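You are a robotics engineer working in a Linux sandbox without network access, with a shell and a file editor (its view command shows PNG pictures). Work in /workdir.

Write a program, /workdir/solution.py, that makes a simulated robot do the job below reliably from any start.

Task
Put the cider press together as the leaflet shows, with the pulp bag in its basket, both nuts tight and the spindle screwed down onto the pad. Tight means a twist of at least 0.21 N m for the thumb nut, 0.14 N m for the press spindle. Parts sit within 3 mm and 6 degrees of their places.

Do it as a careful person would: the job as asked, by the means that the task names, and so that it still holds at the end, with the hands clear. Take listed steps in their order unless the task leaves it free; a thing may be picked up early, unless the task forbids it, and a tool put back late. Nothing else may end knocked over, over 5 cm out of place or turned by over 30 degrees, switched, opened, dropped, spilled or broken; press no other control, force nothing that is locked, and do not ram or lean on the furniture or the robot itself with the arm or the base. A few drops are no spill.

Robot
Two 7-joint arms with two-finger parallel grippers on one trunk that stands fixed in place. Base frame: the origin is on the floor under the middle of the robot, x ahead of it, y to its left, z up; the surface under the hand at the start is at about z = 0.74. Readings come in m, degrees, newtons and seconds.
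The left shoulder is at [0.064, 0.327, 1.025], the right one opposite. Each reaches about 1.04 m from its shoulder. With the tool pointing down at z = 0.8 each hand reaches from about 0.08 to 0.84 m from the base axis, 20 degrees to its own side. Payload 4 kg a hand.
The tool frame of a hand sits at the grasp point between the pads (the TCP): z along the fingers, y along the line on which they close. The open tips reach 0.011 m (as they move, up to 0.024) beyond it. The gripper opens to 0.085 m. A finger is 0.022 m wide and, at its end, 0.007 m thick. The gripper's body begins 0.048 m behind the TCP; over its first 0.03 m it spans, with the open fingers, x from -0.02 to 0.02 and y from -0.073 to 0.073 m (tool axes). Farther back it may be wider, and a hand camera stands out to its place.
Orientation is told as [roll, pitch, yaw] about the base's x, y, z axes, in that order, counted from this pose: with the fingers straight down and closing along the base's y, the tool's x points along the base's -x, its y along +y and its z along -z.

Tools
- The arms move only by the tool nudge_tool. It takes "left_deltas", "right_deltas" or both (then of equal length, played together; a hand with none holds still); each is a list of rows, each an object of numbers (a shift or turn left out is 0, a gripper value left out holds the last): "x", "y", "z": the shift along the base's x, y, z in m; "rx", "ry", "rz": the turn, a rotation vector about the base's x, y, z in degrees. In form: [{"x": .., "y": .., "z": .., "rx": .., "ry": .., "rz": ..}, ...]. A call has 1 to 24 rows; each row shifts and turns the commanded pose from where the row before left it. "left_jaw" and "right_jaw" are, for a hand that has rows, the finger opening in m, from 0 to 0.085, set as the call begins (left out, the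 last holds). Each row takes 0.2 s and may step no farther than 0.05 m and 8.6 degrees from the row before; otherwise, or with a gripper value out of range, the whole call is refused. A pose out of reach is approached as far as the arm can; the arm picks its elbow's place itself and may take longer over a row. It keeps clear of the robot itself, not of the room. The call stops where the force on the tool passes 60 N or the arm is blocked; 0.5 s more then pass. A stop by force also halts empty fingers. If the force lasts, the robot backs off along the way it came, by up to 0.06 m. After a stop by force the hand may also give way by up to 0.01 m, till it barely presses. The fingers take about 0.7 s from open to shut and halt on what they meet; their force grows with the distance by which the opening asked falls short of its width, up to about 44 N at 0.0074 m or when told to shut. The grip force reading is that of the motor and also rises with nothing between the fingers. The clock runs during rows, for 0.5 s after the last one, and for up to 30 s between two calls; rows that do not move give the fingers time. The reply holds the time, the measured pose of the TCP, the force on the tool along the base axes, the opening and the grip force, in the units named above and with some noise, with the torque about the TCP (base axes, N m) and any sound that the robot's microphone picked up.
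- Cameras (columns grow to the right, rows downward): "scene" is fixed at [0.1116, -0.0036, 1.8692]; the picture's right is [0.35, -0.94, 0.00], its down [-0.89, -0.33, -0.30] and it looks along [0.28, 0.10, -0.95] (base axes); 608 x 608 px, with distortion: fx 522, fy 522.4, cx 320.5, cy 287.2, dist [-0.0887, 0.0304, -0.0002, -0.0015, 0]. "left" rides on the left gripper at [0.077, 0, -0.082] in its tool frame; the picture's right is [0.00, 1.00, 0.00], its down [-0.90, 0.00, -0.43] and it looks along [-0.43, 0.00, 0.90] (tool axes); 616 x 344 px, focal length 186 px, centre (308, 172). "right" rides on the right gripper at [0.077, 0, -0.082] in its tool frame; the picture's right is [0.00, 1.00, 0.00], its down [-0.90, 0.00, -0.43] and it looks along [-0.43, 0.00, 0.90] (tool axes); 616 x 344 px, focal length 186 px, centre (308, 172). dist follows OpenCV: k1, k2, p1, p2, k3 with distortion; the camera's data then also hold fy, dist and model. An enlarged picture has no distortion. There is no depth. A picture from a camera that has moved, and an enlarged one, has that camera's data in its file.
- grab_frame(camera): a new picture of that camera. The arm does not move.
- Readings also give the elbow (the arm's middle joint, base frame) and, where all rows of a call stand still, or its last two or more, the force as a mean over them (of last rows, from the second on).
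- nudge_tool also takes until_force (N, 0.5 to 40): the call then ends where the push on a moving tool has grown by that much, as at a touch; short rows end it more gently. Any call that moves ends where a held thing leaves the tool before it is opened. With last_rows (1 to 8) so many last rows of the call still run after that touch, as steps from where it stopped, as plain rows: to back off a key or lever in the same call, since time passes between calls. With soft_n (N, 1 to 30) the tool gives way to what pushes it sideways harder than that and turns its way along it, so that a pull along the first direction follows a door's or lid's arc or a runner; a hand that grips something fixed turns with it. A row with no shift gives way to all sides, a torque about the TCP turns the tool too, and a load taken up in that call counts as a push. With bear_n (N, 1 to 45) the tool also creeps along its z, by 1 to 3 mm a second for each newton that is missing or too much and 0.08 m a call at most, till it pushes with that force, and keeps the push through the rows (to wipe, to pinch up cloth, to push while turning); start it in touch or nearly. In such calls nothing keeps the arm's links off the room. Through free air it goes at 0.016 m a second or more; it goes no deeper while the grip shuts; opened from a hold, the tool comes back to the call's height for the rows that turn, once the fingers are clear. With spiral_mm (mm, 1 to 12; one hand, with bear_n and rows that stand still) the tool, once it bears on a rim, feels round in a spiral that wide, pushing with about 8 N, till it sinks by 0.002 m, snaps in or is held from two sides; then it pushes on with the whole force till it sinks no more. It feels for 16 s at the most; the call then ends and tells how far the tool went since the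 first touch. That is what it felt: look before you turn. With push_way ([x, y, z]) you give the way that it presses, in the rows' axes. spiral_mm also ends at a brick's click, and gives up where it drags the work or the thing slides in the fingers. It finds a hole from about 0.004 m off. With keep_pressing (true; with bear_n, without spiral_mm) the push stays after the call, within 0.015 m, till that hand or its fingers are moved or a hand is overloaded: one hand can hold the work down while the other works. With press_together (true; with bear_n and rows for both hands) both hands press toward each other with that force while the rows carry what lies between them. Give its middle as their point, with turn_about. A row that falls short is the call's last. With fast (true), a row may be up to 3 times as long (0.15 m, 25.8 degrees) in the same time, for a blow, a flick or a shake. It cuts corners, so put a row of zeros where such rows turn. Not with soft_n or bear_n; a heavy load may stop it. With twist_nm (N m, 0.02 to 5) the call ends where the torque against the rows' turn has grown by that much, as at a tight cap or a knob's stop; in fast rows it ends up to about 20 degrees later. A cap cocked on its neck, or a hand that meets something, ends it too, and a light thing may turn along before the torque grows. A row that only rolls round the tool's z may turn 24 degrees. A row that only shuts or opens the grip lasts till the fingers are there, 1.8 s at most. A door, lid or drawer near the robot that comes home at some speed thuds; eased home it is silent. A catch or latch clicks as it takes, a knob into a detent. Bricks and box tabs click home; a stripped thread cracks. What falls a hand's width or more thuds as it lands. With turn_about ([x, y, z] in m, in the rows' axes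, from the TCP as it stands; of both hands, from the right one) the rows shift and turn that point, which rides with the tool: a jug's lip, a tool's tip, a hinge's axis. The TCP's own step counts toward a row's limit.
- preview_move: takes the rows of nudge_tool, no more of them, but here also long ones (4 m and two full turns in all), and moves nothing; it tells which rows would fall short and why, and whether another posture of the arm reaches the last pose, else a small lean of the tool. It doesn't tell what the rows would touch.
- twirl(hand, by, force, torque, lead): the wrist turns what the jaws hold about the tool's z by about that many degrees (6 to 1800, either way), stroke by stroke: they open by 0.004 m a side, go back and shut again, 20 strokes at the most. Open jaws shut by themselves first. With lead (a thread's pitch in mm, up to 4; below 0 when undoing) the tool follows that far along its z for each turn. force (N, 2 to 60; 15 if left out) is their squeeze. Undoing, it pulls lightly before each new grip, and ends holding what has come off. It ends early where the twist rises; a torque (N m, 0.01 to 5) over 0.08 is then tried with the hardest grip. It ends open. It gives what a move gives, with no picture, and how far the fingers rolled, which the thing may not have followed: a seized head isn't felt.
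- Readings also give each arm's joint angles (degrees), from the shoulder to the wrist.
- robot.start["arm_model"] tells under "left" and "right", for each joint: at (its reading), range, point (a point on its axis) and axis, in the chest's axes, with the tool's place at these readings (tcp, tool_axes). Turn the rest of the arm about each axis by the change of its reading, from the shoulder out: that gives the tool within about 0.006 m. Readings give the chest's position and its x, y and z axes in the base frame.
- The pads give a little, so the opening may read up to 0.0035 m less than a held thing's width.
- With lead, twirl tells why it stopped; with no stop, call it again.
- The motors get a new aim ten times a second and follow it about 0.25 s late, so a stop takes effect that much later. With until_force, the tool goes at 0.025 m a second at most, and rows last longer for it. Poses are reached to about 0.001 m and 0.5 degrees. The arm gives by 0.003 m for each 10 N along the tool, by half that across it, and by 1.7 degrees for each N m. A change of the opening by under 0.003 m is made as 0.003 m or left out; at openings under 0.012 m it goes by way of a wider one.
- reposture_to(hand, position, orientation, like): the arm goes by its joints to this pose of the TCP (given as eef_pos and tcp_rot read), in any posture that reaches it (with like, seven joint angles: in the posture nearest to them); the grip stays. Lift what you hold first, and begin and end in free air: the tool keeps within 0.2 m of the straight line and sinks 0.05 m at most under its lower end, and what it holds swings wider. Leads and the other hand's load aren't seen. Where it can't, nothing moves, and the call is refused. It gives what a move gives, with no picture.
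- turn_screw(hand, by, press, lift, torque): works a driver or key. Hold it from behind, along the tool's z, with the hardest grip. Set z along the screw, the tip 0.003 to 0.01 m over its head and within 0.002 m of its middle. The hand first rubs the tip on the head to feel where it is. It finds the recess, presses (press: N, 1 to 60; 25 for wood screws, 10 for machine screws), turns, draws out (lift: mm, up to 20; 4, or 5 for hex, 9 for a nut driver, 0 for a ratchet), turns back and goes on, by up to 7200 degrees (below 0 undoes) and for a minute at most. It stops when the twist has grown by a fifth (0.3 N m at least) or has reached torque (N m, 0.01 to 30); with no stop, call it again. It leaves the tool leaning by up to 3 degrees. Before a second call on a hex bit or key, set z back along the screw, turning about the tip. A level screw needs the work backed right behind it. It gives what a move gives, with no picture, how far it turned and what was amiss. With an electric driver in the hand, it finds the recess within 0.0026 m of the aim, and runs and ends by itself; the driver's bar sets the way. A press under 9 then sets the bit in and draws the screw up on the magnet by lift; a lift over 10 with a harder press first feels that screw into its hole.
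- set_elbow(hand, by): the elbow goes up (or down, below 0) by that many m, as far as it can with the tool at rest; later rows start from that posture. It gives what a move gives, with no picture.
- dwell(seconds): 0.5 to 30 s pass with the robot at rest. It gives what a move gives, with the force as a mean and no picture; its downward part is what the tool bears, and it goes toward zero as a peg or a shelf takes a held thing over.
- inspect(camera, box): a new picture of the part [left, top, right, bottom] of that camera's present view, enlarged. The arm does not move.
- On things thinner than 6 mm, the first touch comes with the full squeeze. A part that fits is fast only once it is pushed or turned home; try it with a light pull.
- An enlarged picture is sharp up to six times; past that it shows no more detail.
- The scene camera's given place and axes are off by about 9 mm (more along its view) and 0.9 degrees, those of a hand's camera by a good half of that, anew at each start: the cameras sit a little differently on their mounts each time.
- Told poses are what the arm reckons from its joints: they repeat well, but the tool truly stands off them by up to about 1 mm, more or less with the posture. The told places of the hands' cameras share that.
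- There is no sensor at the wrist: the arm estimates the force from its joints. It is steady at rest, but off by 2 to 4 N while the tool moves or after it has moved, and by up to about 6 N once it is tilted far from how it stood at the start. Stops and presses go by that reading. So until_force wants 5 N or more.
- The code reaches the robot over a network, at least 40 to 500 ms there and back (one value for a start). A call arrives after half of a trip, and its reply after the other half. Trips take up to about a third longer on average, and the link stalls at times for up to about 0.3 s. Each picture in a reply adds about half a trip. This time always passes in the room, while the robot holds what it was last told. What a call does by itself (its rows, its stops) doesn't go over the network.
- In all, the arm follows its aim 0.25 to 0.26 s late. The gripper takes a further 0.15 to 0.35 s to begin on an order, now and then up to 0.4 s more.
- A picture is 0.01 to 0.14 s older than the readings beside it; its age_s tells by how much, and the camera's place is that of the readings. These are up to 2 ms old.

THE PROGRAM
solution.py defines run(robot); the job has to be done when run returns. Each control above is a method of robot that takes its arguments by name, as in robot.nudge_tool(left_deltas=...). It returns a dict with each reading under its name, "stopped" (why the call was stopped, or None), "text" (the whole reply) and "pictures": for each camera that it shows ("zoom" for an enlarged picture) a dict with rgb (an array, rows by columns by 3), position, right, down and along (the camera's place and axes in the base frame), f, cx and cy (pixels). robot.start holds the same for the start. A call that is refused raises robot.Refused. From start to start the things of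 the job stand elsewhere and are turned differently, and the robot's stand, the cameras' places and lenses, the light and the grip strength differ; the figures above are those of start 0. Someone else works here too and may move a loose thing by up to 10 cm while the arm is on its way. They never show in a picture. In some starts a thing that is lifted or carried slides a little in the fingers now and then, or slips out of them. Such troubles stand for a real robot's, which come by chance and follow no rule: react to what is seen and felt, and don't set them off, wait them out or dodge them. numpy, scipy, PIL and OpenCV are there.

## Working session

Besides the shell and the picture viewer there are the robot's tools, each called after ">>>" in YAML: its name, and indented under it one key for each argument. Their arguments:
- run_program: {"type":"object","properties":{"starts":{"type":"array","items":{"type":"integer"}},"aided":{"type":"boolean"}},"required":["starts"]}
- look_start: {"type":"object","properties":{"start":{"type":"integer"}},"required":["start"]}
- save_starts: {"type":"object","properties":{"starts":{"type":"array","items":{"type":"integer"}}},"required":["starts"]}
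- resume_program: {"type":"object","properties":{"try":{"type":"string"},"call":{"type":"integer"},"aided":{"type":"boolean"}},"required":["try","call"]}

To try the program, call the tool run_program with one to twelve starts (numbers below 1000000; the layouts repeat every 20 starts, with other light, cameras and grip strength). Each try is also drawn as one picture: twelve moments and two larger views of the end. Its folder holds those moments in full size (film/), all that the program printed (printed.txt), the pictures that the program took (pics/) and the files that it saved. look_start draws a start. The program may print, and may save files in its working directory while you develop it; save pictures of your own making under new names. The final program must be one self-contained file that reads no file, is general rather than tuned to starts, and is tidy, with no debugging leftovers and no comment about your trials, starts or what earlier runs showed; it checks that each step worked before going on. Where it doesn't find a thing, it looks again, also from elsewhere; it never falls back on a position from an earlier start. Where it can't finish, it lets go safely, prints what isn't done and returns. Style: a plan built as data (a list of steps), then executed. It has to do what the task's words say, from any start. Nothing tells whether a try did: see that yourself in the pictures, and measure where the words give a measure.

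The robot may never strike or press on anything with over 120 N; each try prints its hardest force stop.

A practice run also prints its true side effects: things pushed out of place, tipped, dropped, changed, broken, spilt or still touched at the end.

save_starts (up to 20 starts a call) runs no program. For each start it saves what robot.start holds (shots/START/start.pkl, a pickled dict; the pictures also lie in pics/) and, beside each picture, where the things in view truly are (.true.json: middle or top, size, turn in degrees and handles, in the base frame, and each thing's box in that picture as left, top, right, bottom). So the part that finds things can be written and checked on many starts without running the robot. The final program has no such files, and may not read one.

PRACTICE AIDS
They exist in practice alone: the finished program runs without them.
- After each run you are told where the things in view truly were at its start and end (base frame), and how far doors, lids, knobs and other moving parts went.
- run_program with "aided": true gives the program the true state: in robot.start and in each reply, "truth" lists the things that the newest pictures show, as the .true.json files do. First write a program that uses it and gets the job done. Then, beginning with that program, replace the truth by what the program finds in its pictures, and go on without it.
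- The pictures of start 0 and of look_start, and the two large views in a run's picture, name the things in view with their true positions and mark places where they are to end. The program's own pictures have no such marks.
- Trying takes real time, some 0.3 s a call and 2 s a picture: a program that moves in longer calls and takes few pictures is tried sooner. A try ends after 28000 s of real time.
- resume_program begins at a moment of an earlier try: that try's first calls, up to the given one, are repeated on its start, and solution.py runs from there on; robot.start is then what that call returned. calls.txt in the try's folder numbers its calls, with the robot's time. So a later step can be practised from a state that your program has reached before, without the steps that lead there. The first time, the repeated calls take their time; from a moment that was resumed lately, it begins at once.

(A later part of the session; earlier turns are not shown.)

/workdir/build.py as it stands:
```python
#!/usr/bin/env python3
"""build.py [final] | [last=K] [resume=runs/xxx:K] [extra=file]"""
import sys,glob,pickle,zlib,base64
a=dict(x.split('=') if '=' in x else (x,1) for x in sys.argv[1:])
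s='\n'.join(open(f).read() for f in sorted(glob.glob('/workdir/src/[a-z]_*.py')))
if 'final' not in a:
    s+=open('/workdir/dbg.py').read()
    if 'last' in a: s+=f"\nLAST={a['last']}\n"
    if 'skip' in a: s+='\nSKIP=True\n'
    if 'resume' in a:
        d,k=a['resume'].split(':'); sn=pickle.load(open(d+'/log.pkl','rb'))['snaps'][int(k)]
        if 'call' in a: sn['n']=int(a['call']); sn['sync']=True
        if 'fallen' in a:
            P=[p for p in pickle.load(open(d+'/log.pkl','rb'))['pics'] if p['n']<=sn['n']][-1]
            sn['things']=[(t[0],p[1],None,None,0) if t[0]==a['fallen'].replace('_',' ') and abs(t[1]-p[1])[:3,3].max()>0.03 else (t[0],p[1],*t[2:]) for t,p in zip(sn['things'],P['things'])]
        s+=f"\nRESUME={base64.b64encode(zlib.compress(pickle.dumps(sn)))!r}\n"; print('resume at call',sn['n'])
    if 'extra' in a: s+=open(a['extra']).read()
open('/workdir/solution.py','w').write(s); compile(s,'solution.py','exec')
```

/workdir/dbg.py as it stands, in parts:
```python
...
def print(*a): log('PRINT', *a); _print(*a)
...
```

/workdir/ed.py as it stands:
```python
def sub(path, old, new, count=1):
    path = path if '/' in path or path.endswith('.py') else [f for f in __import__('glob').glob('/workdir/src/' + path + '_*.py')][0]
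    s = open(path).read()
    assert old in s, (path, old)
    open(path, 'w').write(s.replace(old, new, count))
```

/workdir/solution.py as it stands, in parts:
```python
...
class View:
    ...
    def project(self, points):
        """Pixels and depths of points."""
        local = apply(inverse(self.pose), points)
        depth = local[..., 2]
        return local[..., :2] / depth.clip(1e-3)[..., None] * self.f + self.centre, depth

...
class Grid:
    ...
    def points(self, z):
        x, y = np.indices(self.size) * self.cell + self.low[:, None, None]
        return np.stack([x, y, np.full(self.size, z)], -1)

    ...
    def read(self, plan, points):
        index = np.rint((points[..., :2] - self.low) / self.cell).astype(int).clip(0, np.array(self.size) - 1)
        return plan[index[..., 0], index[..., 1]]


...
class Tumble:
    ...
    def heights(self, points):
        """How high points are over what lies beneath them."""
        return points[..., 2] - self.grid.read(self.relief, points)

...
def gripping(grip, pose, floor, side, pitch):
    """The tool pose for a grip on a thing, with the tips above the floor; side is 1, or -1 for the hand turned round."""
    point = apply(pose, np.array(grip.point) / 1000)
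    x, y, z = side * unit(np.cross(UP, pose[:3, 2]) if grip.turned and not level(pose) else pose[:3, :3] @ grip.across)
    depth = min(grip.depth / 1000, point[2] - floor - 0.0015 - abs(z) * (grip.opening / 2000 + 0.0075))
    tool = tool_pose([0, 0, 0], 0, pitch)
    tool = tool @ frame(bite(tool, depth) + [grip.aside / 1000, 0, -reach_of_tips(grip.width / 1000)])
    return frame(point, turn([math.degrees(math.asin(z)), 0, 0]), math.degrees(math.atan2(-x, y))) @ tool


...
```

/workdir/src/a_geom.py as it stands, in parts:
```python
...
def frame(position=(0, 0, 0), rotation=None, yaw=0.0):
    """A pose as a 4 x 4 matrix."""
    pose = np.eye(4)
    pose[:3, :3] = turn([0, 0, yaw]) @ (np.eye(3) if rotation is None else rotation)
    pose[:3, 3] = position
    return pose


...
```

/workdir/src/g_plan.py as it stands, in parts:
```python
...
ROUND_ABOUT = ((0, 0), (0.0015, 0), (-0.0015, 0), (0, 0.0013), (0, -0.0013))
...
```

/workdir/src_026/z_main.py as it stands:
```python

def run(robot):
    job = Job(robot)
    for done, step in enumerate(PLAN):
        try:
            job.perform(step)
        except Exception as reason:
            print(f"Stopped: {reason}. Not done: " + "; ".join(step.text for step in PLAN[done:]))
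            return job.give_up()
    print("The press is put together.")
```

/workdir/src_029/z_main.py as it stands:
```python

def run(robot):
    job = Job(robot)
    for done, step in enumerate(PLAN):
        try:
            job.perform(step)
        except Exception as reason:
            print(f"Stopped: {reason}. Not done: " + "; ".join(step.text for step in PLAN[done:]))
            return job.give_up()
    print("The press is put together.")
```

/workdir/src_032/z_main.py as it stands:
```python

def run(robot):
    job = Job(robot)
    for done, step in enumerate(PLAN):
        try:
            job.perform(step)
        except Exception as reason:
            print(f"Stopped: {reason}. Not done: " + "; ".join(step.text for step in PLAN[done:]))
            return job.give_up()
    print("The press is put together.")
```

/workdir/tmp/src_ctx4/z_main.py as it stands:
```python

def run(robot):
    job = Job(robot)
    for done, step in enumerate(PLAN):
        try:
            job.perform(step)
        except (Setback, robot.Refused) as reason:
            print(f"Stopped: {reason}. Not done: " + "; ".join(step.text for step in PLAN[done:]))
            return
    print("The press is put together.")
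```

```bash
cd /workdir && cp -r src src_043 && ./py - <<'E'
from ed import sub
sub('g', '''frame([0, 0, -0.0078]), lead=0.006, aims=ROUND_ABOUT,''', '''frame([0, 0, -0.0078]), lead=0.006, slack=0.005, aims=ROUND_ABOUT,''')
E
awk 'length>120{print FILENAME": "FNR": "length}' src/*.py; cat src/c_view.py
```

```text
src/d_find.py: 184: 121
src/d_find.py: 186: 121
src/d_find.py: 192: 123
src/f_work.py: 73: 121
# ---------------------------------------------------------------- pictures

MOUNT = frame([0.077, 0, -0.081], unit(np.array([[0, 1, 0], [-0.9026, 0, -0.4304], [-0.4304, 0, 0.9026]])).T)
FOCAL, FULL_VIEW = 185.5, np.array([616, 344])


class View:
    """A picture of a hand camera; mount corrects that camera's told place and is shared by all its views."""

    def __init__(self, picture, mount, opening, load=()):
        self.rgb = picture["rgb"]
        self.f, self.centre = picture["f"], np.array([picture["cx"], picture["cy"]]) - 0.5
        axes = np.array([picture["right"], picture["down"], picture["along"]]).T
        self.told = frame(picture["position"], Rotation.from_matrix(axes).as_matrix())
        self.tool = self.told @ inverse(MOUNT)
        self.mount, self.opening = mount, opening
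        self.hand = [(gripper_shape(round(opening, 3)), self.tool)]
        self.hand += [(shape, self.tool @ hold) for shape, hold in load]
        self.size = np.array(self.rgb.shape[1::-1])
        light = np.log(cv2.GaussianBlur(self.rgb.astype(np.float32), (0, 0), 0.9) + 14)
        grey = light.mean(2, keepdims=True)
        channels = np.concatenate([grey, 1.6 * (light - grey)], 2)
        self.channels = channels - np.median(channels[grey[..., 0] >= np.median(grey)], 0)
        self.slopes = [[cv2.Sobel(channels, cv2.CV_32F, dx, 1 - dx, ksize=3, scale=1 / 8) for dx in (1, 0)]]
        self.grain = float(np.median(np.linalg.norm(self.slopes[0][0][::3, ::3], axis=2)))

    @property
    def pose(self):
        return self.told @ self.mount

    def shared_with(self, other):
        """This view with only the edges that another has too: those of what rides with the hand."""
        view = copy.copy(self)
        view.slopes = self.slopes + other.slopes
        return view

    def free(self, solids, z):
        """A mask of the pixels at which neither the hand nor these solids hide a level."""
        mask = np.ones(self.rgb.shape[:2], np.uint8)
        triangles = np.concatenate([apply(pose, shape.triangles) for shape, pose in [*self.hand, *solids]])
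        pixels, depth = self.project(triangles[triangles[..., 2].min(1) > z])
        for corners in pixels[(depth > 0.005).all(1)]:
            cv2.fillConvexPoly(mask, np.rint(corners).astype(np.int32), 0)
        return mask

    def project(self, points):
        """Pixels and depths of points."""
        local = apply(inverse(self.pose), points)
        depth = local[..., 2]
        return local[..., :2] / depth.clip(1e-3)[..., None] * self.f + self.centre, depth

    def inside(self, pixels, margin=3):
        return ((pixels >= margin) & (pixels <= self.size - 1 - margin)).all(-1)

    def contrast(self, pixels, normals, steps):
        """Strength of the picture's edges across the normals, at steps (px) along them."""
        tangents = normals[:, ::-1] * [1, -1]
        rows = [np.float32((pixels + side * tangents)[:, None] + normals[:, None] * steps[None, :, None])
                for side in (-1.5, 0, 1.5)]
        totals = [sum(cv2.remap(slopes[axis], where, None, cv2.INTER_LINEAR) * normals[:, None, None, axis]
                      for where in rows for axis in (0, 1)) for slopes in self.slopes]
        return np.linalg.norm(totals, axis=3).min(0) / 3

    def hidden(self, points, triangles):
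        """Which points lie behind one of the triangles."""
        camera = self.pose[:3, 3]
        a, b, c = (triangles[:, k] - camera for k in range(3))
        volume = (np.cross(a, b) * c).sum(1)
        pixels, depth = self.project(triangles)
        off = ((pixels < 0).all(1) | (pixels > self.size).all(1)).any(1) & (depth > 0).all(1)
        keep = (volume < -1e-13) & ~off & (depth > 0).any(1)
        a, b, c, volume = a[keep], b[keep], c[keep], volume[keep, None]
        rays = (points - camera).astype(np.float32)
        u, v, w = (rays @ (np.cross(p, q) / volume).T.astype(np.float32) for p, q in ((b, c), (c, a), (a, b)))
        beyond = 1 + 0.0008 / np.linalg.norm(rays, axis=1, keepdims=True)
        return ((u >= 0) & (v >= 0) & (w >= 0) & (u + v + w > beyond)).any(1)

    def outline(self, shape, pose, blockers=(), most=500):
        """Points on the shape's edges that this picture shows, and their directions (shape's frame)."""
        camera = apply(inverse(pose), self.pose[:3, 3])
        facing = np.einsum("eki,ei->ek", shape.normals, camera - shape.ends.mean(1)) > 0
        ends = shape.ends[(shape.crease & facing.any(1)) | (facing[:, 0] != facing[:, 1])]
        pixels, depth = self.project(apply(pose, ends))
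        lengths = np.linalg.norm(np.diff(pixels.clip(-200, self.size + 200), axis=1)[:, 0], axis=1)
        lengths *= (depth > 0.02).all(1)
        if lengths.sum() < 10:
            return np.zeros((0, 3)), np.zeros((0, 3))
        total = np.cumsum(lengths)
        marks = np.arange(1.0, total[-1], max(2.0, total[-1] / (2 * most)))
        index = np.searchsorted(total, marks)
        along = ends[index, 1] - ends[index, 0]
        points = ends[index, 1] - along * ((total[index] - marks) / lengths[index])[:, None]
        seen = self.inside(self.project(apply(pose, points))[0])
        points, along = points[seen], along[seen]
        solids = [(shape, pose), *blockers]
        if shape.behind_fingers:
            solids += [(s, p) for s, p in self.hand if s is not shape]
        seen = ~self.hidden(apply(pose, points), np.concatenate([apply(p, s.triangles) for s, p in solids]))
        return points[seen], unit(along[seen])


class Trace:
    """The edges that a picture has across a shape's outline.

    by_pose and by_mount tell how many pixels each point of the outline moves for a mm or a degree.
    """

    def __init__(self, view, outline, pose, axes, reach):
        points, along = apply(pose, outline[0]), outline[1] @ pose[:3, :3].T
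        camera = view.pose
        self.pixels, depth = view.project(points)
        normals = unit(view.project(points + 1e-4 * along)[0] - self.pixels)[:, ::-1] * [1, -1]
        local = apply(inverse(camera), points)
        pull = np.c_[normals, -(normals * local[:, :2]).sum(1) / depth] * (view.f / depth)[:, None]
        world = pull @ camera[:3, :3].T
        moments = np.radians(np.cross(points - axes[:3, 3], world))
        self.by_pose = np.c_[world @ axes[:3, :3] / 1000, moments @ axes[:3, :3]]
        self.by_mount = -np.c_[pull / 1000, np.radians(np.cross(local, pull))]
        self.steps = np.arange(-reach - 1, reach + 2.0)
        strength = view.contrast(self.pixels, normals, self.steps)
        left, middle, right = strength[:, :-2], strength[:, 1:-1], strength[:, 2:]
        floor = 0.008 + 2.5 * view.grain
        self.peaks = ((middle > left) & (middle >= right)) * middle ** 2 / (middle ** 2 + floor ** 2)
        self.places = self.steps[1:-1] + (0.5 * (right - left) / (2 * middle - left - right).clip(1e-9)).clip(-0.5, 0.5)

    def nearest(self, width):
        """Offset of the likeliest edge at each point, and how well it matches."""
        match = self.peaks * np.exp(-0.5 * (self.places / width) ** 2)
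        rows, best = np.arange(len(match)), match.argmax(1)
        return self.places[rows, best], match[rows, best]

    def votes(self, moves, width):
        """How well the edges match after each of these small moves."""
        span = self.peaks.shape[1]
        offsets = np.arange(span) - span // 2
        spread = np.zeros_like(self.peaks)
        for shift in range(-math.ceil(2 * width), math.ceil(2 * width) + 1):
            gap = np.roll(self.places, shift, 1) - offsets
            spread = np.maximum(spread, np.roll(self.peaks, shift, 1) * np.exp(-0.5 * (gap / width) ** 2))
        index = np.rint(self.by_pose @ moves.T).astype(int).clip(-(span // 2), span // 2) + span // 2
        return np.take_along_axis(spread, index, 1).sum(0)


def nudged(pose, axes, move):
    """The pose after a shift (mm) along these axes and a turn (degrees) about them."""
    return axes @ frame(move[:3] / 1000, turn(move[3:])) @ inverse(axes) @ pose


def sweep(shape, pose, views, span, axes=None, blockers=()):
    """The pose within the span (mm, degrees) whose outline lies on most edges."""
    span = np.array(span, float)
    axes = frame(pose[:3, 3]) if axes is None else axes
    for _ in range(2):
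        outlines = [(v, v.outline(shape, pose, blockers, 250)) for v in views]
        outlines = [(v, o) for v, o in outlines if len(o[0])]
        if not outlines:
            break
        rates = np.abs(np.concatenate([Trace(v, o, pose, axes, 1).by_pose for v, o in outlines]))
        rates = np.percentile(rates, 85, axis=0)
        width = 1.5
        while np.prod(2 * np.ceil(span * rates / width) + 1) > 6000:
            width *= 1.15
        counts = np.ceil(span * rates / width).astype(int)
        grids = [np.linspace(-s, s, 2 * n + 1) if n else [0.0] for s, n in zip(span, counts)]
        moves = np.stack(np.meshgrid(*grids), -1).reshape(-1, 6)
        reach = math.ceil(np.linalg.norm(span * rates) + 2 * width)
        votes = sum(Trace(v, o, pose, axes, reach).votes(moves, 0.8 * width) for v, o in outlines)
        pose = nudged(pose, axes, moves[votes.argmax()])
        span = np.minimum(span, np.maximum(0.3 * span, 2 * span / counts.clip(1)))
    return pose


def fit(shape, pose, views, doubt, axes=None, blockers=(), pad_views=(), widths=(4, 3, 2, 1.5, 1.2, 1.2)):
    """Lay a shape's outline on the pictures' edges; gives its pose and the share of the outline that matches.

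    doubt holds how far each shift (mm) and turn (degrees) is expected to be off. With pictures of the
    finger pads the views' common mount is corrected as well.
    """
    doubt = np.r_[doubt, np.array([3, 3, 3, 0.5, 0.5, 0.5]) * bool(pad_views)]
    axes = frame(pose[:3, 3]) if axes is None else axes
    pads = [(v, v.outline(pads_shape(v.opening), v.tool)) for v in pad_views]
    gone, share = np.zeros(12), 0.0
    for count, width in enumerate(widths):
        if count % 3 == 0:
            outlines = [(v, v.outline(shape, pose, blockers)) for v in views]
        traces = [Trace(v, o, pose, axes, math.ceil(3 * width)) for v, o in outlines if len(o[0])]
        if sum(len(t.pixels) for t in traces) < 12:
            return pose, 0.0
        for view, outline in pads:
            traces.append(Trace(view, outline, view.tool, axes, math.ceil(3 * width)))
            traces[-1].by_pose *= 0
        offsets, matches = np.concatenate([t.nearest(width) for t in traces], 1)
        rates = np.concatenate([np.c_[t.by_pose, t.by_mount] for t in traces]) * doubt
        weighted = rates.T * (matches / (4 * width ** 2))
        step = np.linalg.solve(weighted @ rates + np.eye(12), weighted @ offsets - gone)
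        gone += step
        pose, share = nudged(pose, axes, (step * doubt)[:6]), float(matches.mean())
        if pad_views:
            views[0].mount[:] = views[0].mount @ nudged(np.eye(4), np.eye(4), (step * doubt)[6:])
    return pose, share


def mount_by_pads(views):
    """Shift the camera's mount so that the finger pads, at several openings, are seen where they are."""
    found = []
    for view, depth in itertools.product(views, range(-20, 21, 4)):
        shape, axes = pads_shape(view.opening), frame(view.tool[:3, 3], view.pose[:3, :3])
        seen = sweep(shape, shifted(view.tool, axes[:3, 2] * depth / 1000), [view], (18, 18, 3, 0, 0, 0), axes)
        change = inverse(view.tool) @ fit(shape, seen, [view], (2, 2, 2, 0.5, 0.5, 0.5), axes)[0]
        shares = [fit(pads_shape(v.opening), v.tool @ change, [v], (0.3, 0.3, 0.3, 0, 0, 0), widths=(1.5, 1.2))[1]
                  for v in views]
        found.append((sum(shares), change[:3, 3]))
    views[0].mount[:3, 3] -= max(found, key=lambda guess: guess[0])[1] @ MOUNT[:3, :3]


def mount_by_turns(views, poses):
    """Turn the camera's mount about the TCP till a thing's poses, seen from several sides, agree; gives that pose."""
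    rates, places = [], []
    for view, pose in zip(views, poses):
        ray = pose[:3, 3] + 0.05 * UP - view.pose[:3, 3]
        moves = np.radians(np.cross(view.tool[:3, :3].T[:2], pose[:3, 3] + 0.05 * UP - view.tool[:3, 3]))
        rates.append(np.c_[np.eye(2), -(moves - np.outer(moves[:, 2] / ray[2], ray))[:, :2].T])
        places.append(pose[:2, 3])
    rates = np.concatenate([*rates, np.eye(4)[2:] * 0.0005])
    x, y, *tilt = np.linalg.lstsq(rates, np.concatenate([*places, [0, 0]]), rcond=None)[0]
    views[0].mount[:] = inverse(MOUNT) @ frame(rotation=turn([*tilt, 0])) @ MOUNT @ views[0].mount
    return frame([x, y, TABLE], poses[0][:3, :3])
```

```bash
cd /workdir && cat src/d_find.py
```

```text
# ---------------------------------------------------------------- finding things

class Grid:
    """A plan of a piece of the table; rows run along x, columns along y."""

    def __init__(self, low, high, cell):
        self.low, self.cell = np.array(low, float), cell
        self.size = tuple(np.rint((np.array(high) - self.low) / cell).astype(int) + 1)

    @classmethod
    def about(cls, pose, radius):
        return cls(pose[:2, 3] - radius, pose[:2, 3] + radius, 0.003)

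    def points(self, z):
        x, y = np.indices(self.size) * self.cell + self.low[:, None, None]
        return np.stack([x, y, np.full(self.size, z)], -1)

    def relief(self, solids):
        """The greatest height of these posed shapes over each cell; 0 where there is none."""
        heights = np.zeros(self.size, np.float32)
        triangles = np.concatenate([apply(pose, shape.triangles) for shape, pose in solids])
        corners = np.rint((triangles[..., :2] - self.low)[..., ::-1] / self.cell * 16).astype(np.int32)
        tops = triangles[..., 2].max(1)
        for k in np.argsort(tops):
            cv2.fillConvexPoly(heights, corners[k], float(tops[k]), shift=4)
        return heights

    def read(self, plan, points):
        index = np.rint((points[..., :2] - self.low) / self.cell).astype(int).clip(0, np.array(self.size) - 1)
        return plan[index[..., 0], index[..., 1]]


def grown(plan, cells):
    """A plan in which each cell has the greatest value that lies within so many cells of it."""
    return cv2.dilate(plan, cv2.getStructuringElement(cv2.MORPH_ELLIPSE, (2 * cells + 1,) * 2))


def likeness(channels, paint):
    """How much each pixel looks like this paint."""
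    grey, red, green, blue = np.moveaxis(channels, -1, 0)
    a, b = (red - (green + blue) / 2) / 1.6, 0.866 * (green - blue) / 1.6
    saturation = np.hypot(a, b)
    if paint is None:
        return np.exp(-(saturation / 0.3) ** 2) * (-grey / 1.5).clip(0, 1)
    hue, spread, least = paint
    return np.exp(-(wrap(np.degrees(np.arctan2(b, a)) - hue) / spread) ** 4) * (2 * saturation / least - 1).clip(0, 1)


def grain_of(plan, floor):
    """The direction of the edges in a plan, as two layers that are near 0 where there are none."""
    dx, dy = (cv2.Sobel(plan, cv2.CV_32F, d, 1 - d, scale=1 / 8).reshape(*plan.shape[:2], -1) for d in (1, 0))
    strength = (dx ** 2 + dy ** 2).sum(2) + floor ** 2
    return np.stack([(dx ** 2 - dy ** 2).sum(2) / strength, (2 * dx * dy).sum(2) / strength], -1)


def plan_of(views, grid, z, paint, solids):
    """Paint and edges of what the views show on a level, averaged over the views."""
    points = grid.points(z)
    total, count = np.zeros((*grid.size, 3), np.float32), np.zeros(grid.size, np.float32)
    for view in views:
        pixels, depth = view.project(points)
        seen = view.inside(pixels, 4) & (depth > 0.02)
        seen &= cv2.remap(view.free(solids, z), pixels.astype(np.float32), None, cv2.INTER_NEAREST) > 0
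        plan = cv2.remap(view.channels, pixels.astype(np.float32), None, cv2.INTER_LINEAR)
        weight = seen * (view.pose[2, 3] - z) ** 2 / ((points - view.pose[:3, 3]) ** 2).sum(2)
        total += np.dstack([likeness(plan, paint), grain_of(plan, 0.1)]) * weight[..., None]
        count += weight
    return total / count.clip(0.05)[..., None]


@functools.lru_cache(None)
def stencils(kind, rest, cell):
    """The height at which a kind is sought, and for each turn its pose and the stencil of its paint and edges."""
    mark = kind.sought or kind.shape
    radius = np.linalg.norm(apply(rest.pose, mark.triangles)[..., :2], axis=2).max()
    half = (math.ceil(radius / cell) + 5) * cell
    fine = Grid((-half - cell / 3,) * 2, (half + cell / 3,) * 2, cell / 3)
    period = kind.period if level(rest.pose) else 360
    yaws = np.linspace(0, period, math.ceil(math.radians(period) * radius / 0.012) or 1, endpoint=False)
    found, height = [], 0.0
    for yaw in yaws[np.abs(wrap(yaws)) < 40] if kind is LEAFLET else yaws:
        pose = frame(yaw=yaw) @ rest.pose
        heights = fine.relief([(mark, pose)])
        height = float(np.median(heights[heights > 0]))
        inside, steps = (cv2.resize(np.float32(layer), None, fx=1 / 3, fy=1 / 3, interpolation=cv2.INTER_AREA)
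                         for layer in (fine.relief([(kind.painted or mark, pose)]) > 0,
                                       (heights > 0) + ((heights - height) / 0.01).clip(0, 1)))
        around = grown(inside, 4) - grown(inside, 1)
        edges = grain_of(steps, 0.25)
        sharp = edges - 0.7 * cv2.GaussianBlur(edges, (0, 0), 2)
        found.append((pose, np.dstack([inside / inside.sum() - around / around.sum(), sharp / (sharp * edges).sum()])))
    return height, found


def guesses(kind, rest, floor, views, grid, solids):
    """The few poses on a floor at which the views look most like a thing that rests in this way, with their scores."""
    relief = grid.relief(solids).clip(TABLE) if solids else np.full(grid.size, TABLE)
    free = grown(np.uint8(relief > floor + 0.005 * (floor > TABLE) + 0.002), 1) == 0
    if kind is LEAFLET:
        free &= grid.points(0)[..., 0] > 0.55
    height, turns = stencils(kind, rest, grid.cell)
    plan = plan_of(views, grid, floor + height, kind.paint, solids) * free[..., None]
    plan *= np.float32(kind.cues)[[0, 1, 1]]
    best, which = np.zeros(grid.size, np.float32), np.zeros(grid.size, int)
    for index, (_, stencil) in enumerate(turns):
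        score = free * sum(cv2.filter2D(plan[..., k], -1, stencil[..., k], borderType=cv2.BORDER_CONSTANT)
                           for k in range(3))
        which[score > best] = index
        best = np.maximum(best, score)
    spacing = 0.07 if kind in (LEAFLET, APPLE) else 0.025
    for _ in range(8 if kind is LEAFLET else 5):
        row, column = map(int, np.unravel_index(best.argmax(), grid.size))
        if best[row, column] > 0.45:
            for yaw in (0,) if level(rest.pose) else (0, 180):
                place = frame([*(grid.low + np.array([row, column]) * grid.cell), floor], yaw=yaw)
                yield float(best[row, column]), place @ turns[which[row, column]][0]
        cv2.circle(best, (column, row), round(spacing / grid.cell), 0, -1)


def middle_of(kind, pose):
    """The point halfway up a thing's axis."""
    return apply(pose, kind.shape.corners().mean(0) * UP)


def floor_under(kind, pose):
    """The table, or the top of the rack for a thing that is higher up."""
    lowest = apply(pose, kind.dots)[:, 2].min()
    return min(FLOORS, key=lambda floor: abs(floor - lowest))


def heading_of(pose):
    """The yaw of a thing that lies on its side."""
    return math.degrees(math.atan2(pose[0, 2], -pose[1, 2]))


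def lying(kind, pose):
    """The pose in which a thing rests flat on a floor, with the place and heading of a given pose."""
    rest = kind.rest_at(pose).pose
    rest = frame(UP * floor_under(kind, pose), yaw=yaw_of(pose) if level(rest) else heading_of(pose)) @ rest
    return shifted(rest, (middle_of(kind, pose) - middle_of(kind, rest)) * [1, 1, 0])


def refine(kind, pose, views, blockers, span):
    """Correct a resting thing's pose; gives it and the share of its outline that matches."""
    spin = {0: 0, 45: 1}.get(kind.period, 0.5) if level(pose) else 0.5 if kind.period else 2
    axes, before = frame(middle_of(kind, pose)), pose
    pose = sweep(kind.shape, pose, views, (span, 40 if kind is LEAFLET else span, 0, 0, 0, span * spin), axes, blockers)
    if level(pose):
        fits = [fit(kind.shape, start, views, (3, 3, 0, 0, 0, 4 * spin), axes, blockers) for start in (before, pose)]
        return max(fits, key=lambda found: found[1])
    rest, widths = lying(kind, pose), (4, 3, 3, 2, 2, 1.5, 1.2, 1.2)
    axes = frame(middle_of(kind, rest), yaw=heading_of(pose))
    flat = fit(kind.shape, rest, views, (3, 3, 0, 0, 2 * kind.play[5], 4), axes, blockers, widths=widths)
    propped = fit(kind.shape, pose, views, (2, 2, 2, 3, 8, 3), axes, blockers, widths=widths)
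    return propped if kind.period and propped[1] > 1.2 * flat[1] else flat


def tipped(kind, pose, views, blockers):
    """The pose of a thing that may be lifted or tilted by what is under it; its share is marked down for that."""
    pose, share = fit(kind.shape, pose, views, (2, 2, 2, 3, 3, 0), None, blockers, widths=(8, 6, 4, 3, 2, 1.5, 1.2))
    return pose, share / 1.25 * (apply(pose, kind.dots)[:, 2].min() > TABLE - 0.001)


def merit(found):
    """How convincing a score, a pose and the share of its outline that matches are together."""
    return found[0] * found[2] ** 2


class Tumble:
    """The search for a fallen thing that may lean on others, at any height and turn."""

    def __init__(self, kind, views, grid, others):
        self.kind, self.views, self.grid, self.chance = kind, views, grid, np.random.default_rng(0)
        self.solids = [(t.kind.shape, t.pose) for t in others]
        low = [(shape, pose) for shape, pose in self.solids if pose[2, 3] < TABLE + 0.145]
        self.relief = cv2.erode(grid.relief(low), np.ones((3, 3))).clip(TABLE)
        self.maps = [self.novelties(view, others) for view in views]

    def heights(self, points):
        """How high points are over what lies beneath them."""
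        return points[..., 2] - self.grid.read(self.relief, points)

    def likely(self, pose):
        """A weight for a pose: it should not sink into other things, and it should cover what they leave unexplained."""
        points = apply(pose, self.kind.dots)
        covered = [cv2.remap(layers, np.float32(view.project(points[None])[0]), None, cv2.INTER_LINEAR)[0, :, ::3].max(1)
                   for view, layers in zip(self.views, self.maps)]
        return np.mean(self.heights(points) > -0.003) * min(1.0, 0.4 + np.mean(covered))

    def novelties(self, view, others):
        """The paint, and the direction and strength of the edges, that other things do not account for in a view."""
        alike = [(t.kind.shape, t.pose) for t in others if t.kind.paint and abs(t.kind.paint[0] - self.kind.paint[0]) < 15]
        new = view.free([(t.kind.shape, t.pose) for t in others if t.kind is LEAFLET], 0)
        for shape, pose in self.solids:
            pixels = view.project(apply(pose, view.outline(shape, pose, self.solids, 1500)[0]))[0]
            new[tuple(np.rint(pixels).astype(int).T[::-1])] = 0
        paint = np.where(view.free(alike, 0) & new, likeness(view.channels, self.kind.paint), 0.3)
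        grain = grain_of(view.channels, 0.06) * cv2.erode(new, np.ones((5, 5)))[..., None]
        return np.float32(np.dstack([paint, grain, cv2.blur(np.linalg.norm(grain, axis=2), (3, 3))]))

    def guesses(self):
        """A few poses with scores: many are drawn by chance, then ever nearer the best, on ever sharper pictures."""
        shape, chance = self.kind.shape, self.chance
        middle, along = shape.corners().mean(0), np.diff(shape.ends, axis=1)[:, 0]
        lengths = np.linalg.norm(along, axis=1)
        picks = chance.choice(len(along), 40, p=lengths / lengths.sum())
        marks = shape.ends[picks, 0] + along[picks] * chance.random((40, 1))
        spots = chance.choice((self.kind.painted or shape).dots(0.006), 24)
        points = np.concatenate([marks, marks + 0.003 * unit(along[picks]), spots]) - middle
        centre = self.grid.points(TABLE + 0.07).mean((0, 1))
        places = centre + chance.uniform(-1, 1, (32000, 3)) * [0.15, 0.15, 0.07]
        turns = Rotation.from_quat(chance.normal(size=(len(places), 4)))
        for blur in (0.012, 0.009, 0.006, 0.004, 0.003, 0.002, 0.0015):
            world = points @ turns.as_matrix().transpose(0, 2, 1) + places[:, None]
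            heights = self.heights(world)
            scores = -2 * (heights < -blur).mean(1) - 10 * (heights.min(1) - 0.01).clip(0)
            for view, layers in zip(self.views, self.maps):
                pixels = np.float32(view.project(world)[0])
                layers = cv2.GaussianBlur(layers, (0, 0), blur * view.f / math.dist(centre, view.pose[:3, 3]))
                seen = cv2.remap(layers, pixels, None, cv2.INTER_LINEAR)
                x, y = np.moveaxis(unit(pixels[:, 40:80] - pixels[:, :40]), -1, 0)
                edges = (y * y - x * x) * seen[:, :40, 1] - 2 * x * y * seen[:, :40, 2] + seen[:, :40, 3]
                scores += (0.6 * seen[:, 80:, 0].mean(1) + 0.8 * edges.mean(1)) / len(self.views)
            order = np.argsort(-scores)
            cells = np.floor(np.c_[places / 0.03, 1.5 * turns.apply(UP)])[order]
            order = order[np.sort(np.unique(cells, axis=0, return_index=True)[1])][:round(blur * 17000)]
            best = [(scores[k], frame(places[k], turns[k].as_matrix()) @ frame(-middle)) for k in order[:12]]
            parents = np.repeat(order, 150)
            places = places[parents] + chance.normal(0, 0.7 * blur, (len(parents), 3))
            turns = Rotation.from_rotvec(chance.normal(0, 20 * blur, (len(parents), 3))) * turns[parents]
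        return [(min(score, 0.8), pose @ frame(2 * middle, OVER) if self.kind is STAVE and pose[2, 2] < 0 else pose)
                for score, pose in best]

    def polish(self, pose, tries):
        """The best of so many fits from about a pose, and its share, which is marked down unless it lies flat."""
        kind, start, best = self.kind, pose, (0.0, 0.0)
        for _ in range(tries):
            found, share = fit(kind.shape, start, self.views, (3, 3, 3, 5, 5, 5), frame(middle_of(kind, start)),
                               self.solids, widths=(6, 4, 3, 3, 2, 2, 1.5, 1.2, 1.2))
            if share * self.likely(found) > best[0] * best[1]:
                pose, best = found, (share, self.likely(found))
            pivot = frame(apply(pose, self.chance.choice(kind.dots)))
            start = nudged(pose, pivot, self.chance.normal(0, (1, 1, 4, 10, 10, 5)) * self.chance.uniform(0.3, 2))
        rest = lying(kind, pose)
        leaning, resting = (np.percentile(apply(either, kind.dots)[:, 2], (0, 100)) for either in (pose, rest))
        if np.abs(leaning - resting).max() < 0.004 and abs(lean_of(pose) - lean_of(rest)) < 8:
            return refine(kind, rest, self.views, self.solids, 2)
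        return pose, best[0] / 1.12

    def fits(self, resting):
        """Scores, poses and shares for a leaning thing, together with those found for a resting one."""
        fits = resting + [(score, *self.polish(pose, 3)) for score, pose in self.guesses()]
        fits.sort(key=lambda found: merit(found) * self.likely(found[1]) ** 2)
        fits += [(score, *self.polish(pose, 70)) for score, pose, _ in fits[-2:]]
        return [(score * self.likely(pose) ** 2, pose, share) for score, pose, share in fits]


@dataclasses.dataclass(eq=False)
class Thing:
    """One thing on the table, as far as it is known."""
    kind: Kind
    pose: np.ndarray
    on: "Thing" = None                  # what it stands in or on, if not the table
    held: bool = False
    disturbed: bool = False             # whether it may have fallen over
    cramped: bool = False               # whether there was no room for the usual grips
    drags: tuple = ()                   # the directions in which it was dragged to make room
    arm: "Arm" = None                   # the arm that held it last
    beds: tuple = ()                    # support and pose of where it was taken from and where it is going
    place: "Place" = None               # the place in the press that it has got


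class Room:
    """Heights of what the arms must stay above, with margins from tight to vast."""
    grid = Grid((0, -0.85), (1.1, 0.85), 0.002)

    def __init__(self, solids, fence):
        self.fence, self.tight = fence, np.full(self.grid.size, TABLE + 0.19, np.float32)
        if solids:
            self.tight = self.grid.relief(solids).clip(TABLE)
        self.tight[:, round((fence - self.grid.low[1]) / self.grid.cell):] = TABLE + 0.3
        self.near = grown(self.tight, 2)
        self.wide = cv2.dilate(self.tight, np.ones((19, 19)))
        self.vast = cv2.dilate(self.tight, np.ones((61, 61)))

    def free(self):
        """How far each cell is from anything that stands on the table."""
        return cv2.distanceTransform(np.uint8(self.tight < TABLE + 0.002), cv2.DIST_L2, 3) * self.grid.cell

    def gap(self, plan, pose, points):
        """The least height over a plan of these points, carried to a pose."""
        points = apply(pose, points)
        return float((points[:, 2] - self.grid.read(plan, points)).min())

    def least_height(self, pose, points):
        """The height of a pose at which these points are well clear."""
        return pose[2, 3] + 0.012 - self.gap(self.wide, pose, points)

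    def above(self, pose, points):
        """A pose, raised till these points on it are well clear."""
        return at_height(pose, max(pose[2, 3], self.least_height(pose, points)))

    def admits(self, tool, opening):
        """Whether there is room for the hand at a tool pose."""
        ends, rest = hand_dots(opening)
        return self.gap(self.tight, tool, ends) >= 0.0005 and self.gap(self.near, tool, rest) >= 0.004


class Scene:
    """What is known of the things on the table."""
    area = Grid((0.15, -0.7), (0.95, 0.75), 0.003)

    def __init__(self):
        self.things, self.rooms, self.surveyed = [], {}, False
        self.fence = 0.64               # the hands go no farther to the left, where there is a wall

    def of(self, kind):
        return [thing for thing in self.things if thing.kind is kind]

    def solids(self, *but):
        """Shapes and poses of all that stands about."""
        return [(t.kind.shape, t.pose) for t in self.things if not t.held and t not in but]

    def room(self, *but):
        """The heights of these solids; till the table has been surveyed, one safe height."""
        solids = self.solids(*but) if self.surveyed else []
        key = b"".join(pose.round(3).tobytes() for _, pose in solids)
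        if key not in self.rooms:
            self.rooms = dict(list(self.rooms.items())[-3:]) | {key: Room(solids, self.fence)}
        return self.rooms[key]

    def move(self, thing, pose):
        """Put a thing elsewhere, with all that it carries."""
        for other in self.things:
            if other.on is thing:
                self.move(other, pose @ inverse(thing.pose) @ other.pose)
        thing.pose = pose

    def supports(self, thing):
        """What a thing stands on, from the table upward, and last the thing itself."""
        return [*self.supports(thing.on), thing] if thing else []

    def carried_by(self, thing):
        return [t for other in self.things if other.on is thing for t in (other, *self.carried_by(other))]

    def search(self, kind, views, grid=area, but=(), expected=None, fallen=False):
        """The likeliest pose of a thing of this kind, or None; one that has fallen may rest in any way."""
        blockers, found = self.solids(*but), [] if expected is None else [(1.0, expected)]
        for rest in kind.rests if fallen or kind is SPINDLE else kind.rests[:1]:
            for floor in FLOORS if fallen else FLOORS[:1]:
                found += guesses(kind, rest, floor, views, grid, blockers)
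        if kind is APPLE:
            return found[0][1] if found else None
        fits = [(score, *refine(kind, pose, views, blockers, kind.vague)) for score, pose in found]
        if fallen and len(views) > 1:
            fits += [(score, *tipped(kind, pose, views, blockers)) for score, pose, _ in fits if level(pose)]
        known = [middle_of(kind, other.pose) for other in self.of(kind) if other not in but]
        fits = [(score, pose, share) for score, pose, share in fits
                if all(math.dist(middle_of(kind, pose)[:2], at[:2]) > 0.025 for at in known)]
        if fallen and kind.upsets and len(views) > 1 and grid is not self.area:
            fits = Tumble(kind, views, grid, [t for t in self.things if not t.held and t not in but]).fits(fits)
        return max([(0.12, None, 1.0), *(found for found in fits if found[2] > kind.sure)], key=merit)[1]

    def add(self, kind, views):
        """Look for one more thing of this kind."""
        pose = self.search(kind, views)
        if pose is None:
            return False
        thing = Thing(kind, pose)
        self.things.append(thing)
        self.fence = max(self.fence, pose[1, 3] + 0.12 * bool(kind.grip))
        if kind is RACK:
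            self.things += [Thing(STAVE, pose @ slot, thing) for slot in RACK_SLOTS]
        return True
```

```bash
cd /workdir && ./py - <<'E'
from ed import sub
sub('d', '''"""A weight for a pose: it should not sink into other things, and it should cover what they leave unexplained."""''',
 '''"""A weight for a pose: it should not sink into other things, and should cover what they leave unexplained."""''')
sub('d', '''        covered = [cv2.remap(layers, np.float32(view.project(points[None])[0]), None, cv2.INTER_LINEAR)[0, :, ::3].max(1)
                   for view, layers in zip(self.views, self.maps)]
        return np.mean(self.heights(points) > -0.003) * min(1.0, 0.4 + np.mean(covered))''',
'''        seen = np.array([cv2.remap(layers, np.float32(view.project(points[None])[0]), None, cv2.INTER_LINEAR)[0]
                         for view, layers in zip(self.views, self.maps)])
        return np.mean(self.heights(points) > -0.003) * min(1.0, 0.4 + seen[..., ::3].max(2).mean())''')
sub('d', '''        alike = [(t.kind.shape, t.pose) for t in others if t.kind.paint and abs(t.kind.paint[0] - self.kind.paint[0]) < 15]
''', '''        hue = self.kind.paint[0]
        alike = [(t.kind.shape, t.pose) for t in others if t.kind.paint and abs(t.kind.paint[0] - hue) < 15]
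''')
sub('f', '''"""The tool pose for a grip on a thing, with the tips above the floor; side is 1, or -1 for the hand turned round."""''',
 '''"""The tool pose for a grip on a thing, with the tips above the floor; side is -1 for the hand turned round."""''')
E
awk 'length>120{print FILENAME": "FNR": "length}' src/*.py; ./py build.py final; cat > tmp/unused.py <<'E'
import ast,re,collections
s=open('/workdir/solution.py').read(); t=ast.parse(s)
names=collections.Counter()
for n in ast.walk(t):
    if isinstance(n,ast.Name) and isinstance(n.ctx,ast.Load): names[n.id]+=1
    if isinstance(n,ast.Attribute) and isinstance(n.ctx,ast.Load): names[n.attr]+=1
for n in ast.walk(t):
    if isinstance(n,(ast.FunctionDef,ast.ClassDef)) and not names[n.name] and not n.name.startswith('__'): print('unused def',n.name)
    if isinstance(n,ast.Name) and isinstance(n.ctx,ast.Store) and not names[n.id] and n.id!='_': print('unused var',n.id,n.lineno)
    if isinstance(n,ast.Attribute) and isinstance(n.ctx,ast.Store) and not names[n.attr]: print('unused attr',n.attr,n.lineno)
    if isinstance(n,ast.Import):
        for a in n.names:
            if not names[a.asname or a.name]: print('unused import',a.name)
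    if isinstance(n,ast.FunctionDef):
        loads={m.id for m in ast.walk(n) if isinstance(m,ast.Name) and isinstance(m.ctx,ast.Load)}
        for a in n.args.args:
            if a.arg not in loads and a.arg!='self': print('unused arg',n.name,a.arg)
        for m in ast.walk(n):
            if isinstance(m,ast.Name) and isinstance(m.ctx,ast.Store) and m.id not in loads and m.id!='_': print('unused local',n.name,m.id,m.lineno)
E
./py tmp/unused.py; grep -n -i -E "trial|start [0-9]|run [0-9]|earlier|debug|open\(|pickle|truth" solution.py; wc -l solution.py; tail -c 900 solution.py; cat dbg.py | head -80
```

```text
unused def run
2117 solution.py
, 0.045, 0), (0.015, -0.045, 0))),
    *screwing("the first thumb nut", NUT, BEAM, frame([POST / 1000, 0, 0.016]), **ON_STUD),
    *screwing("the second thumb nut", NUT, BEAM, frame([-POST / 1000, 0, 0.016]), **ON_STUD),
    *screwing("the spindle", SPINDLE, BEAM, frame([0, 0, -0.0078]), lead=0.006, slack=0.005, aims=ROUND_ABOUT,
              thread=Thread(pitch=4, length=0.0178, depth=0.0048, torque=0.2, bar=True)),
    Step("take the hands away", Job.clear_hands),
]



def run(robot):
    """Carry out the plan; where a step cannot be done, let go safely and tell what is left."""
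    job = Job(robot)
    for done, step in enumerate(PLAN):
        try:
            job.perform(step)
        except Exception as reason:
            print(f"Stopped: {reason}. Not done: " + "; ".join(step.text for step in PLAN[done:]))
            return job.give_up()
    print("The press is put together.")

# ---- development harness
import pickle, time as _time, traceback, base64, zlib
np.set_printoptions(suppress=True, linewidth=200, precision=4)
_print = print
def log(*a):
    with open('log.txt', 'a') as f: f.write(' '.join(str(x) for x in a).replace('array', '') + '\n')
def print(*a): log('PRINT', *a); _print(*a)
PICS = []; STATE = {'n': 0, 'truth': None, 'job': None}
def short(v):
    if isinstance(v, list) and v and isinstance(v[0], dict):
        return f"{len(v)}r" + str([round(sum(r.get(k, 0) for r in v) * m, 1) for k, m in (('x', 1e3), ('y', 1e3), ('z', 1e3), ('rx', 1), ('ry', 1), ('rz', 1))]).replace(' ', '')
    return round(v, 4) if isinstance(v, float) else v
class Spy:
    def __init__(s, robot): s.r = robot; s.start = robot.start; s.Refused = robot.Refused; STATE['truth'] = robot.start.get('truth')
    def __getattr__(s, name):
        def call(**k):
            r = getattr(s.r, name)(**k); STATE['n'] += 1
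            if r.get('truth'): STATE['truth'] = r['truth']
            h = k.get('hand') or k.get('camera') or ('left' if 'left_deltas' in k else 'right')
            t = f"  #{STATE['n']} {name[:6]} {h[0]} " + ' '.join(f"{a.replace(h + '_', '')}={short(v)}" for a, v in k.items() if a not in ('hand', 'camera', 'like', 'position', 'orientation'))
            if h + '_eef_pos' in r:
                arm = [a for a in STATE['job'].arms if a.side == h][0]
                R = Rotation.from_euler('xyz', r[h + '_tcp_rot'], degrees=True).as_matrix() @ TOOL_DOWN
                t += f" t={r['time_s']} p={(1e3 * (r[h + '_eef_pos'] - arm.offset)).round(1)} e={(1e3 * (r[h + '_eef_pos'] - arm.offset - arm.aim[:3, 3])).round(1)}{rotvec(R @ arm.aim[:3, :3].T).round(1)} F={np.round(r[h + '_ft_force']).astype(int)} Tz={r[h + '_wrist_torque'][2]} w={r[h + '_gripper_width'] * 1e3:.1f} q={np.round(r[h + '_joint angles']).astype(int)}"
                extra = (r['text'].split('chest axes')[-1] + '\n').split('\n', 1)[-1]
                extra = ' | '.join(l for l in extra.split('\n') if l.strip() and not l.startswith('truth') and l != r['stopped'])[:400]
                if r['stopped'] or extra: t += f" STOP={(r['stopped'] or '').replace('the force on the tool changed by as much as was asked', 'felt').split('; the commanded')[0][:140]} {extra}"
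            log(' '.join(t.split()).replace('[ ', '['))
            return r
        return call
def d6(a, b):
    D = inverse(a) @ b
    return np.r_[1e3 * D[:3, 3], rotvec(D[:3, :3])].round(1)
def true_of(thing):
    T = [t for t in STATE['truth'] or [] if t['name'] == thing.kind.name and 'centre' in t]
    if not T: return ''
    c = apply(thing.pose, thing.kind.shape.corners().mean(0) * ([1, 1, 1] if thing.kind is BASE else UP)); t = min(T, key=lambda t: np.linalg.norm(t['centre'] - c))
    return f"true-est {(1e3 * (t['centre'] - c)).round(1)} yaw {wrap(t['yaw'] - yaw_of(thing.pose), thing.kind.period or 1):.1f} tilt {t.get('tilt')} c {t['centre']}"
def after(cls, name, fn):
    old = getattr(cls, name)
    def new(s, *a, **k):
        t0 = _time.process_time(); pre = fn.pre(s, *a, **k) if hasattr(fn, 'pre') else None
        r = old(s, *a, **k); fn(s, r, pre, _time.process_time() - t0, *a, **k); return r
    setattr(cls, name, new)
def _pic(s, v, pre, dt, *a, **k):
    PICS.append(dict(n=STATE['n'], hand=s.side, jpg=cv2.imencode('.png', v.rgb)[1], f=v.f, centre=v.centre, told=v.told, mount=s.mount.copy(), w=s.opening, held=s.held and (s.held.kind.name, s.hold),
                     things=[(t.kind.name, t.pose.copy(), t.held) for t in s.scene.things], truth=STATE['truth']))
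after(Arm, 'picture', _pic)
after(Job, 'calibrate', lambda s, r, pre, dt, arm, v: log('CAL', arm.side, d6(np.eye(4), arm.mount), np.round(rotvec(arm.mount[:3, :3]), 2), f'{dt:.1f}s'))
after(Job, 'survey', lambda s, r, pre, dt: [log('FOUND', t.kind.name, t.pose[:3, 3].round(3), round(yaw_of(t.pose)), round(lean_of(t.pose)), true_of(t)) for t in s.scene.things if t.kind is not STAVE])
def _loc(s, r, pre, dt, t, v): log('LOCATE', t.kind.name, d6(pre, t.pose), true_of(t), f'{dt:.1f}s')
_loc.pre = lambda s, t, v: t.pose
after(Job, 'locate', _loc)
def _hold(s, r, pre, dt, arm, v): log('HOLD', f'{dt:.1f}s', d6(np.eye(4), frame([0, 0, -0.018]) @ arm.hold @ inverse(pre) @ frame([0, 0, 0.018])), true_of(Thing(arm.held.kind, v.tool @ arm.hold)), 'PRIOR', true_of(Thing(arm.held.kind, v.tool @ pre)).split(' tilt')[0])
_hold.pre = lambda s, arm, v: arm.hold
after(Job, 'check_hold', _hold)
after(Job, 'choose', lambda s, g, pre, dt, t, p: log('CHOOSE', t.kind.name, g.arm.side, g.grip.point, 'yaw', round(yaw_of(g.tool)), 'lean', round(lean_of(g.tool)), 'final' if g.place is p else ('stage', s.seat(g.place)[:3, 3], round(lean_of(s.seat(g.place)))), f'{dt:.1f}s'))
after(Job, 'lower', lambda s, r, pre, dt, arm, p, tool, *a: log('LOWER', r, (1e3 * (arm.pose[:3, 3] - tool[:3, 3])).round(1)))
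after(Job, 'sits', lambda s, r, pre, dt, t, p, v: log('CONFIRM', t.kind.name, r, d6(most_like(p.entries(s.seat(p)), t.pose), t.pose), true_of(t)))
after(Job, 'catch_thread', lambda s, r, pre, dt, arm, p: log('THREAD', r, (1e3 * (arm.held.pose[:3, 3] - s.seat(p)[:3, 3])).round(1)))
after(Job, 'touch_top', lambda s, r, pre, dt, arm, t, y: log('TOUCH', round(1e3 * (t.pose[2, 3] - s.seat(t.place)[2, 3]), 1)))
after(Job, 'seek', lambda s, r, pre, dt, t: log('SEEK', t.kind.name, t.pose[:3, 3].round(3), round(yaw_of(t.pose)), round(lean_of(t.pose)), true_of(t)))
def _lu(s, r, pre, dt, arm, p, tool): log('LINEUP', d6(tool, r), f'{dt:.1f}s')
after(Job, 'line_up', _lu)
_fit = fit
def fit(shape, pose, views, doubt, *a, **k):
    p, sh = _fit(shape, pose, views, doubt, *a, **k)
    if STATE.get('verbose') and (any(shape is t.mark for t in TARGETS + [RACK_HOLE] if t) or k.get('widths', (0,))[0] == 8): log('   fit', 'tip' if 'widths' in k else 'mark', d6(pose, p), round(sh, 2))
    if k.get('pad_views'): log('   calfit', round(sh, 2))
    return p, sh
_refine = refine
def refine(kind, pose, views, *a, **k):
    p, sh = _refine(kind, pose, views, *a, **k)
    if STATE.get('verbose') and kind is not RACK: log('   refine', kind.name, d6(pose, p), round(sh, 2))
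    return p, sh
_guesses = guesses
def guesses(kind, rest, floor, *a):
    for g in _guesses(kind, rest, floor, *a):
        if STATE.get('verbose') and kind is not RACK and (rest is not kind.rests[0] or floor > TABLE or kind.upsets): log('   guess', kind.name, kind.rests.index(rest), round(g[0], 2), g[1][:3, 3].round(3))
```

```bash
cd /workdir && head -4 src/z_main.py | cat -A | cut -c1-60; sed -i '1{/^$/d}' src/z_main.py && ./py build.py final && grep -n -B4 "^def run" solution.py && grep -n -B3 "^# -----" solution.py | head -60; md5sum solution.py; cp solution.py tmp/final_044.py; df -h /workdir | tail -1
```

```text
$
$
def run(robot):$
    """Carry out the plan; where a step cannot be done, let 
2103-    Step("take the hands away", Job.clear_hands),
2104-]
2105-
2106-
2107:def run(robot):
17-from scipy.ndimage import maximum_filter1d
18-from scipy.spatial.transform import Rotation
19-
20:# ---------------------------------------------------------------- geometry
--
166-        return np.array(list(itertools.product(*zip(self.low, self.high))))
167-
168-
169:# ---------------------------------------------------------------- shapes of the parts (mm, z from the underside)
--
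281-    return Shape(lathe([(0, 0), (25, 3), (39, 22), (41, 42), (35, height - 17), (18, height - 4), (0, height)], 16))
282-
283-
284:# ---------------------------------------------------------------- shapes of a hand (mm, in the tool's frame)
--
320-    return Shape([], ends).dots(0.004), Shape([], body + links).dots(0.012)
321-
322-
323:# ---------------------------------------------------------------- kinds of things
--
446-               upsets=[spindle_upset()])
447-
448-
449:# ---------------------------------------------------------------- pictures
--
675-    return frame([x, y, TABLE], poses[0][:3, :3])
676-
677-
678:# ---------------------------------------------------------------- finding things
--
1053-        return True
1054-
1055-
1056:# ---------------------------------------------------------------- arms
--
1400-        return False
1401-
1402-
1403:# ---------------------------------------------------------------- the work
--
2059-                arm.go_home()
2060-
2061-
2062:# ---------------------------------------------------------------- the plan
87cecd1984922fabb2ba1d49aecf9afc  solution.py
/dev/vda        252G  2.4G   79G   3% /
```

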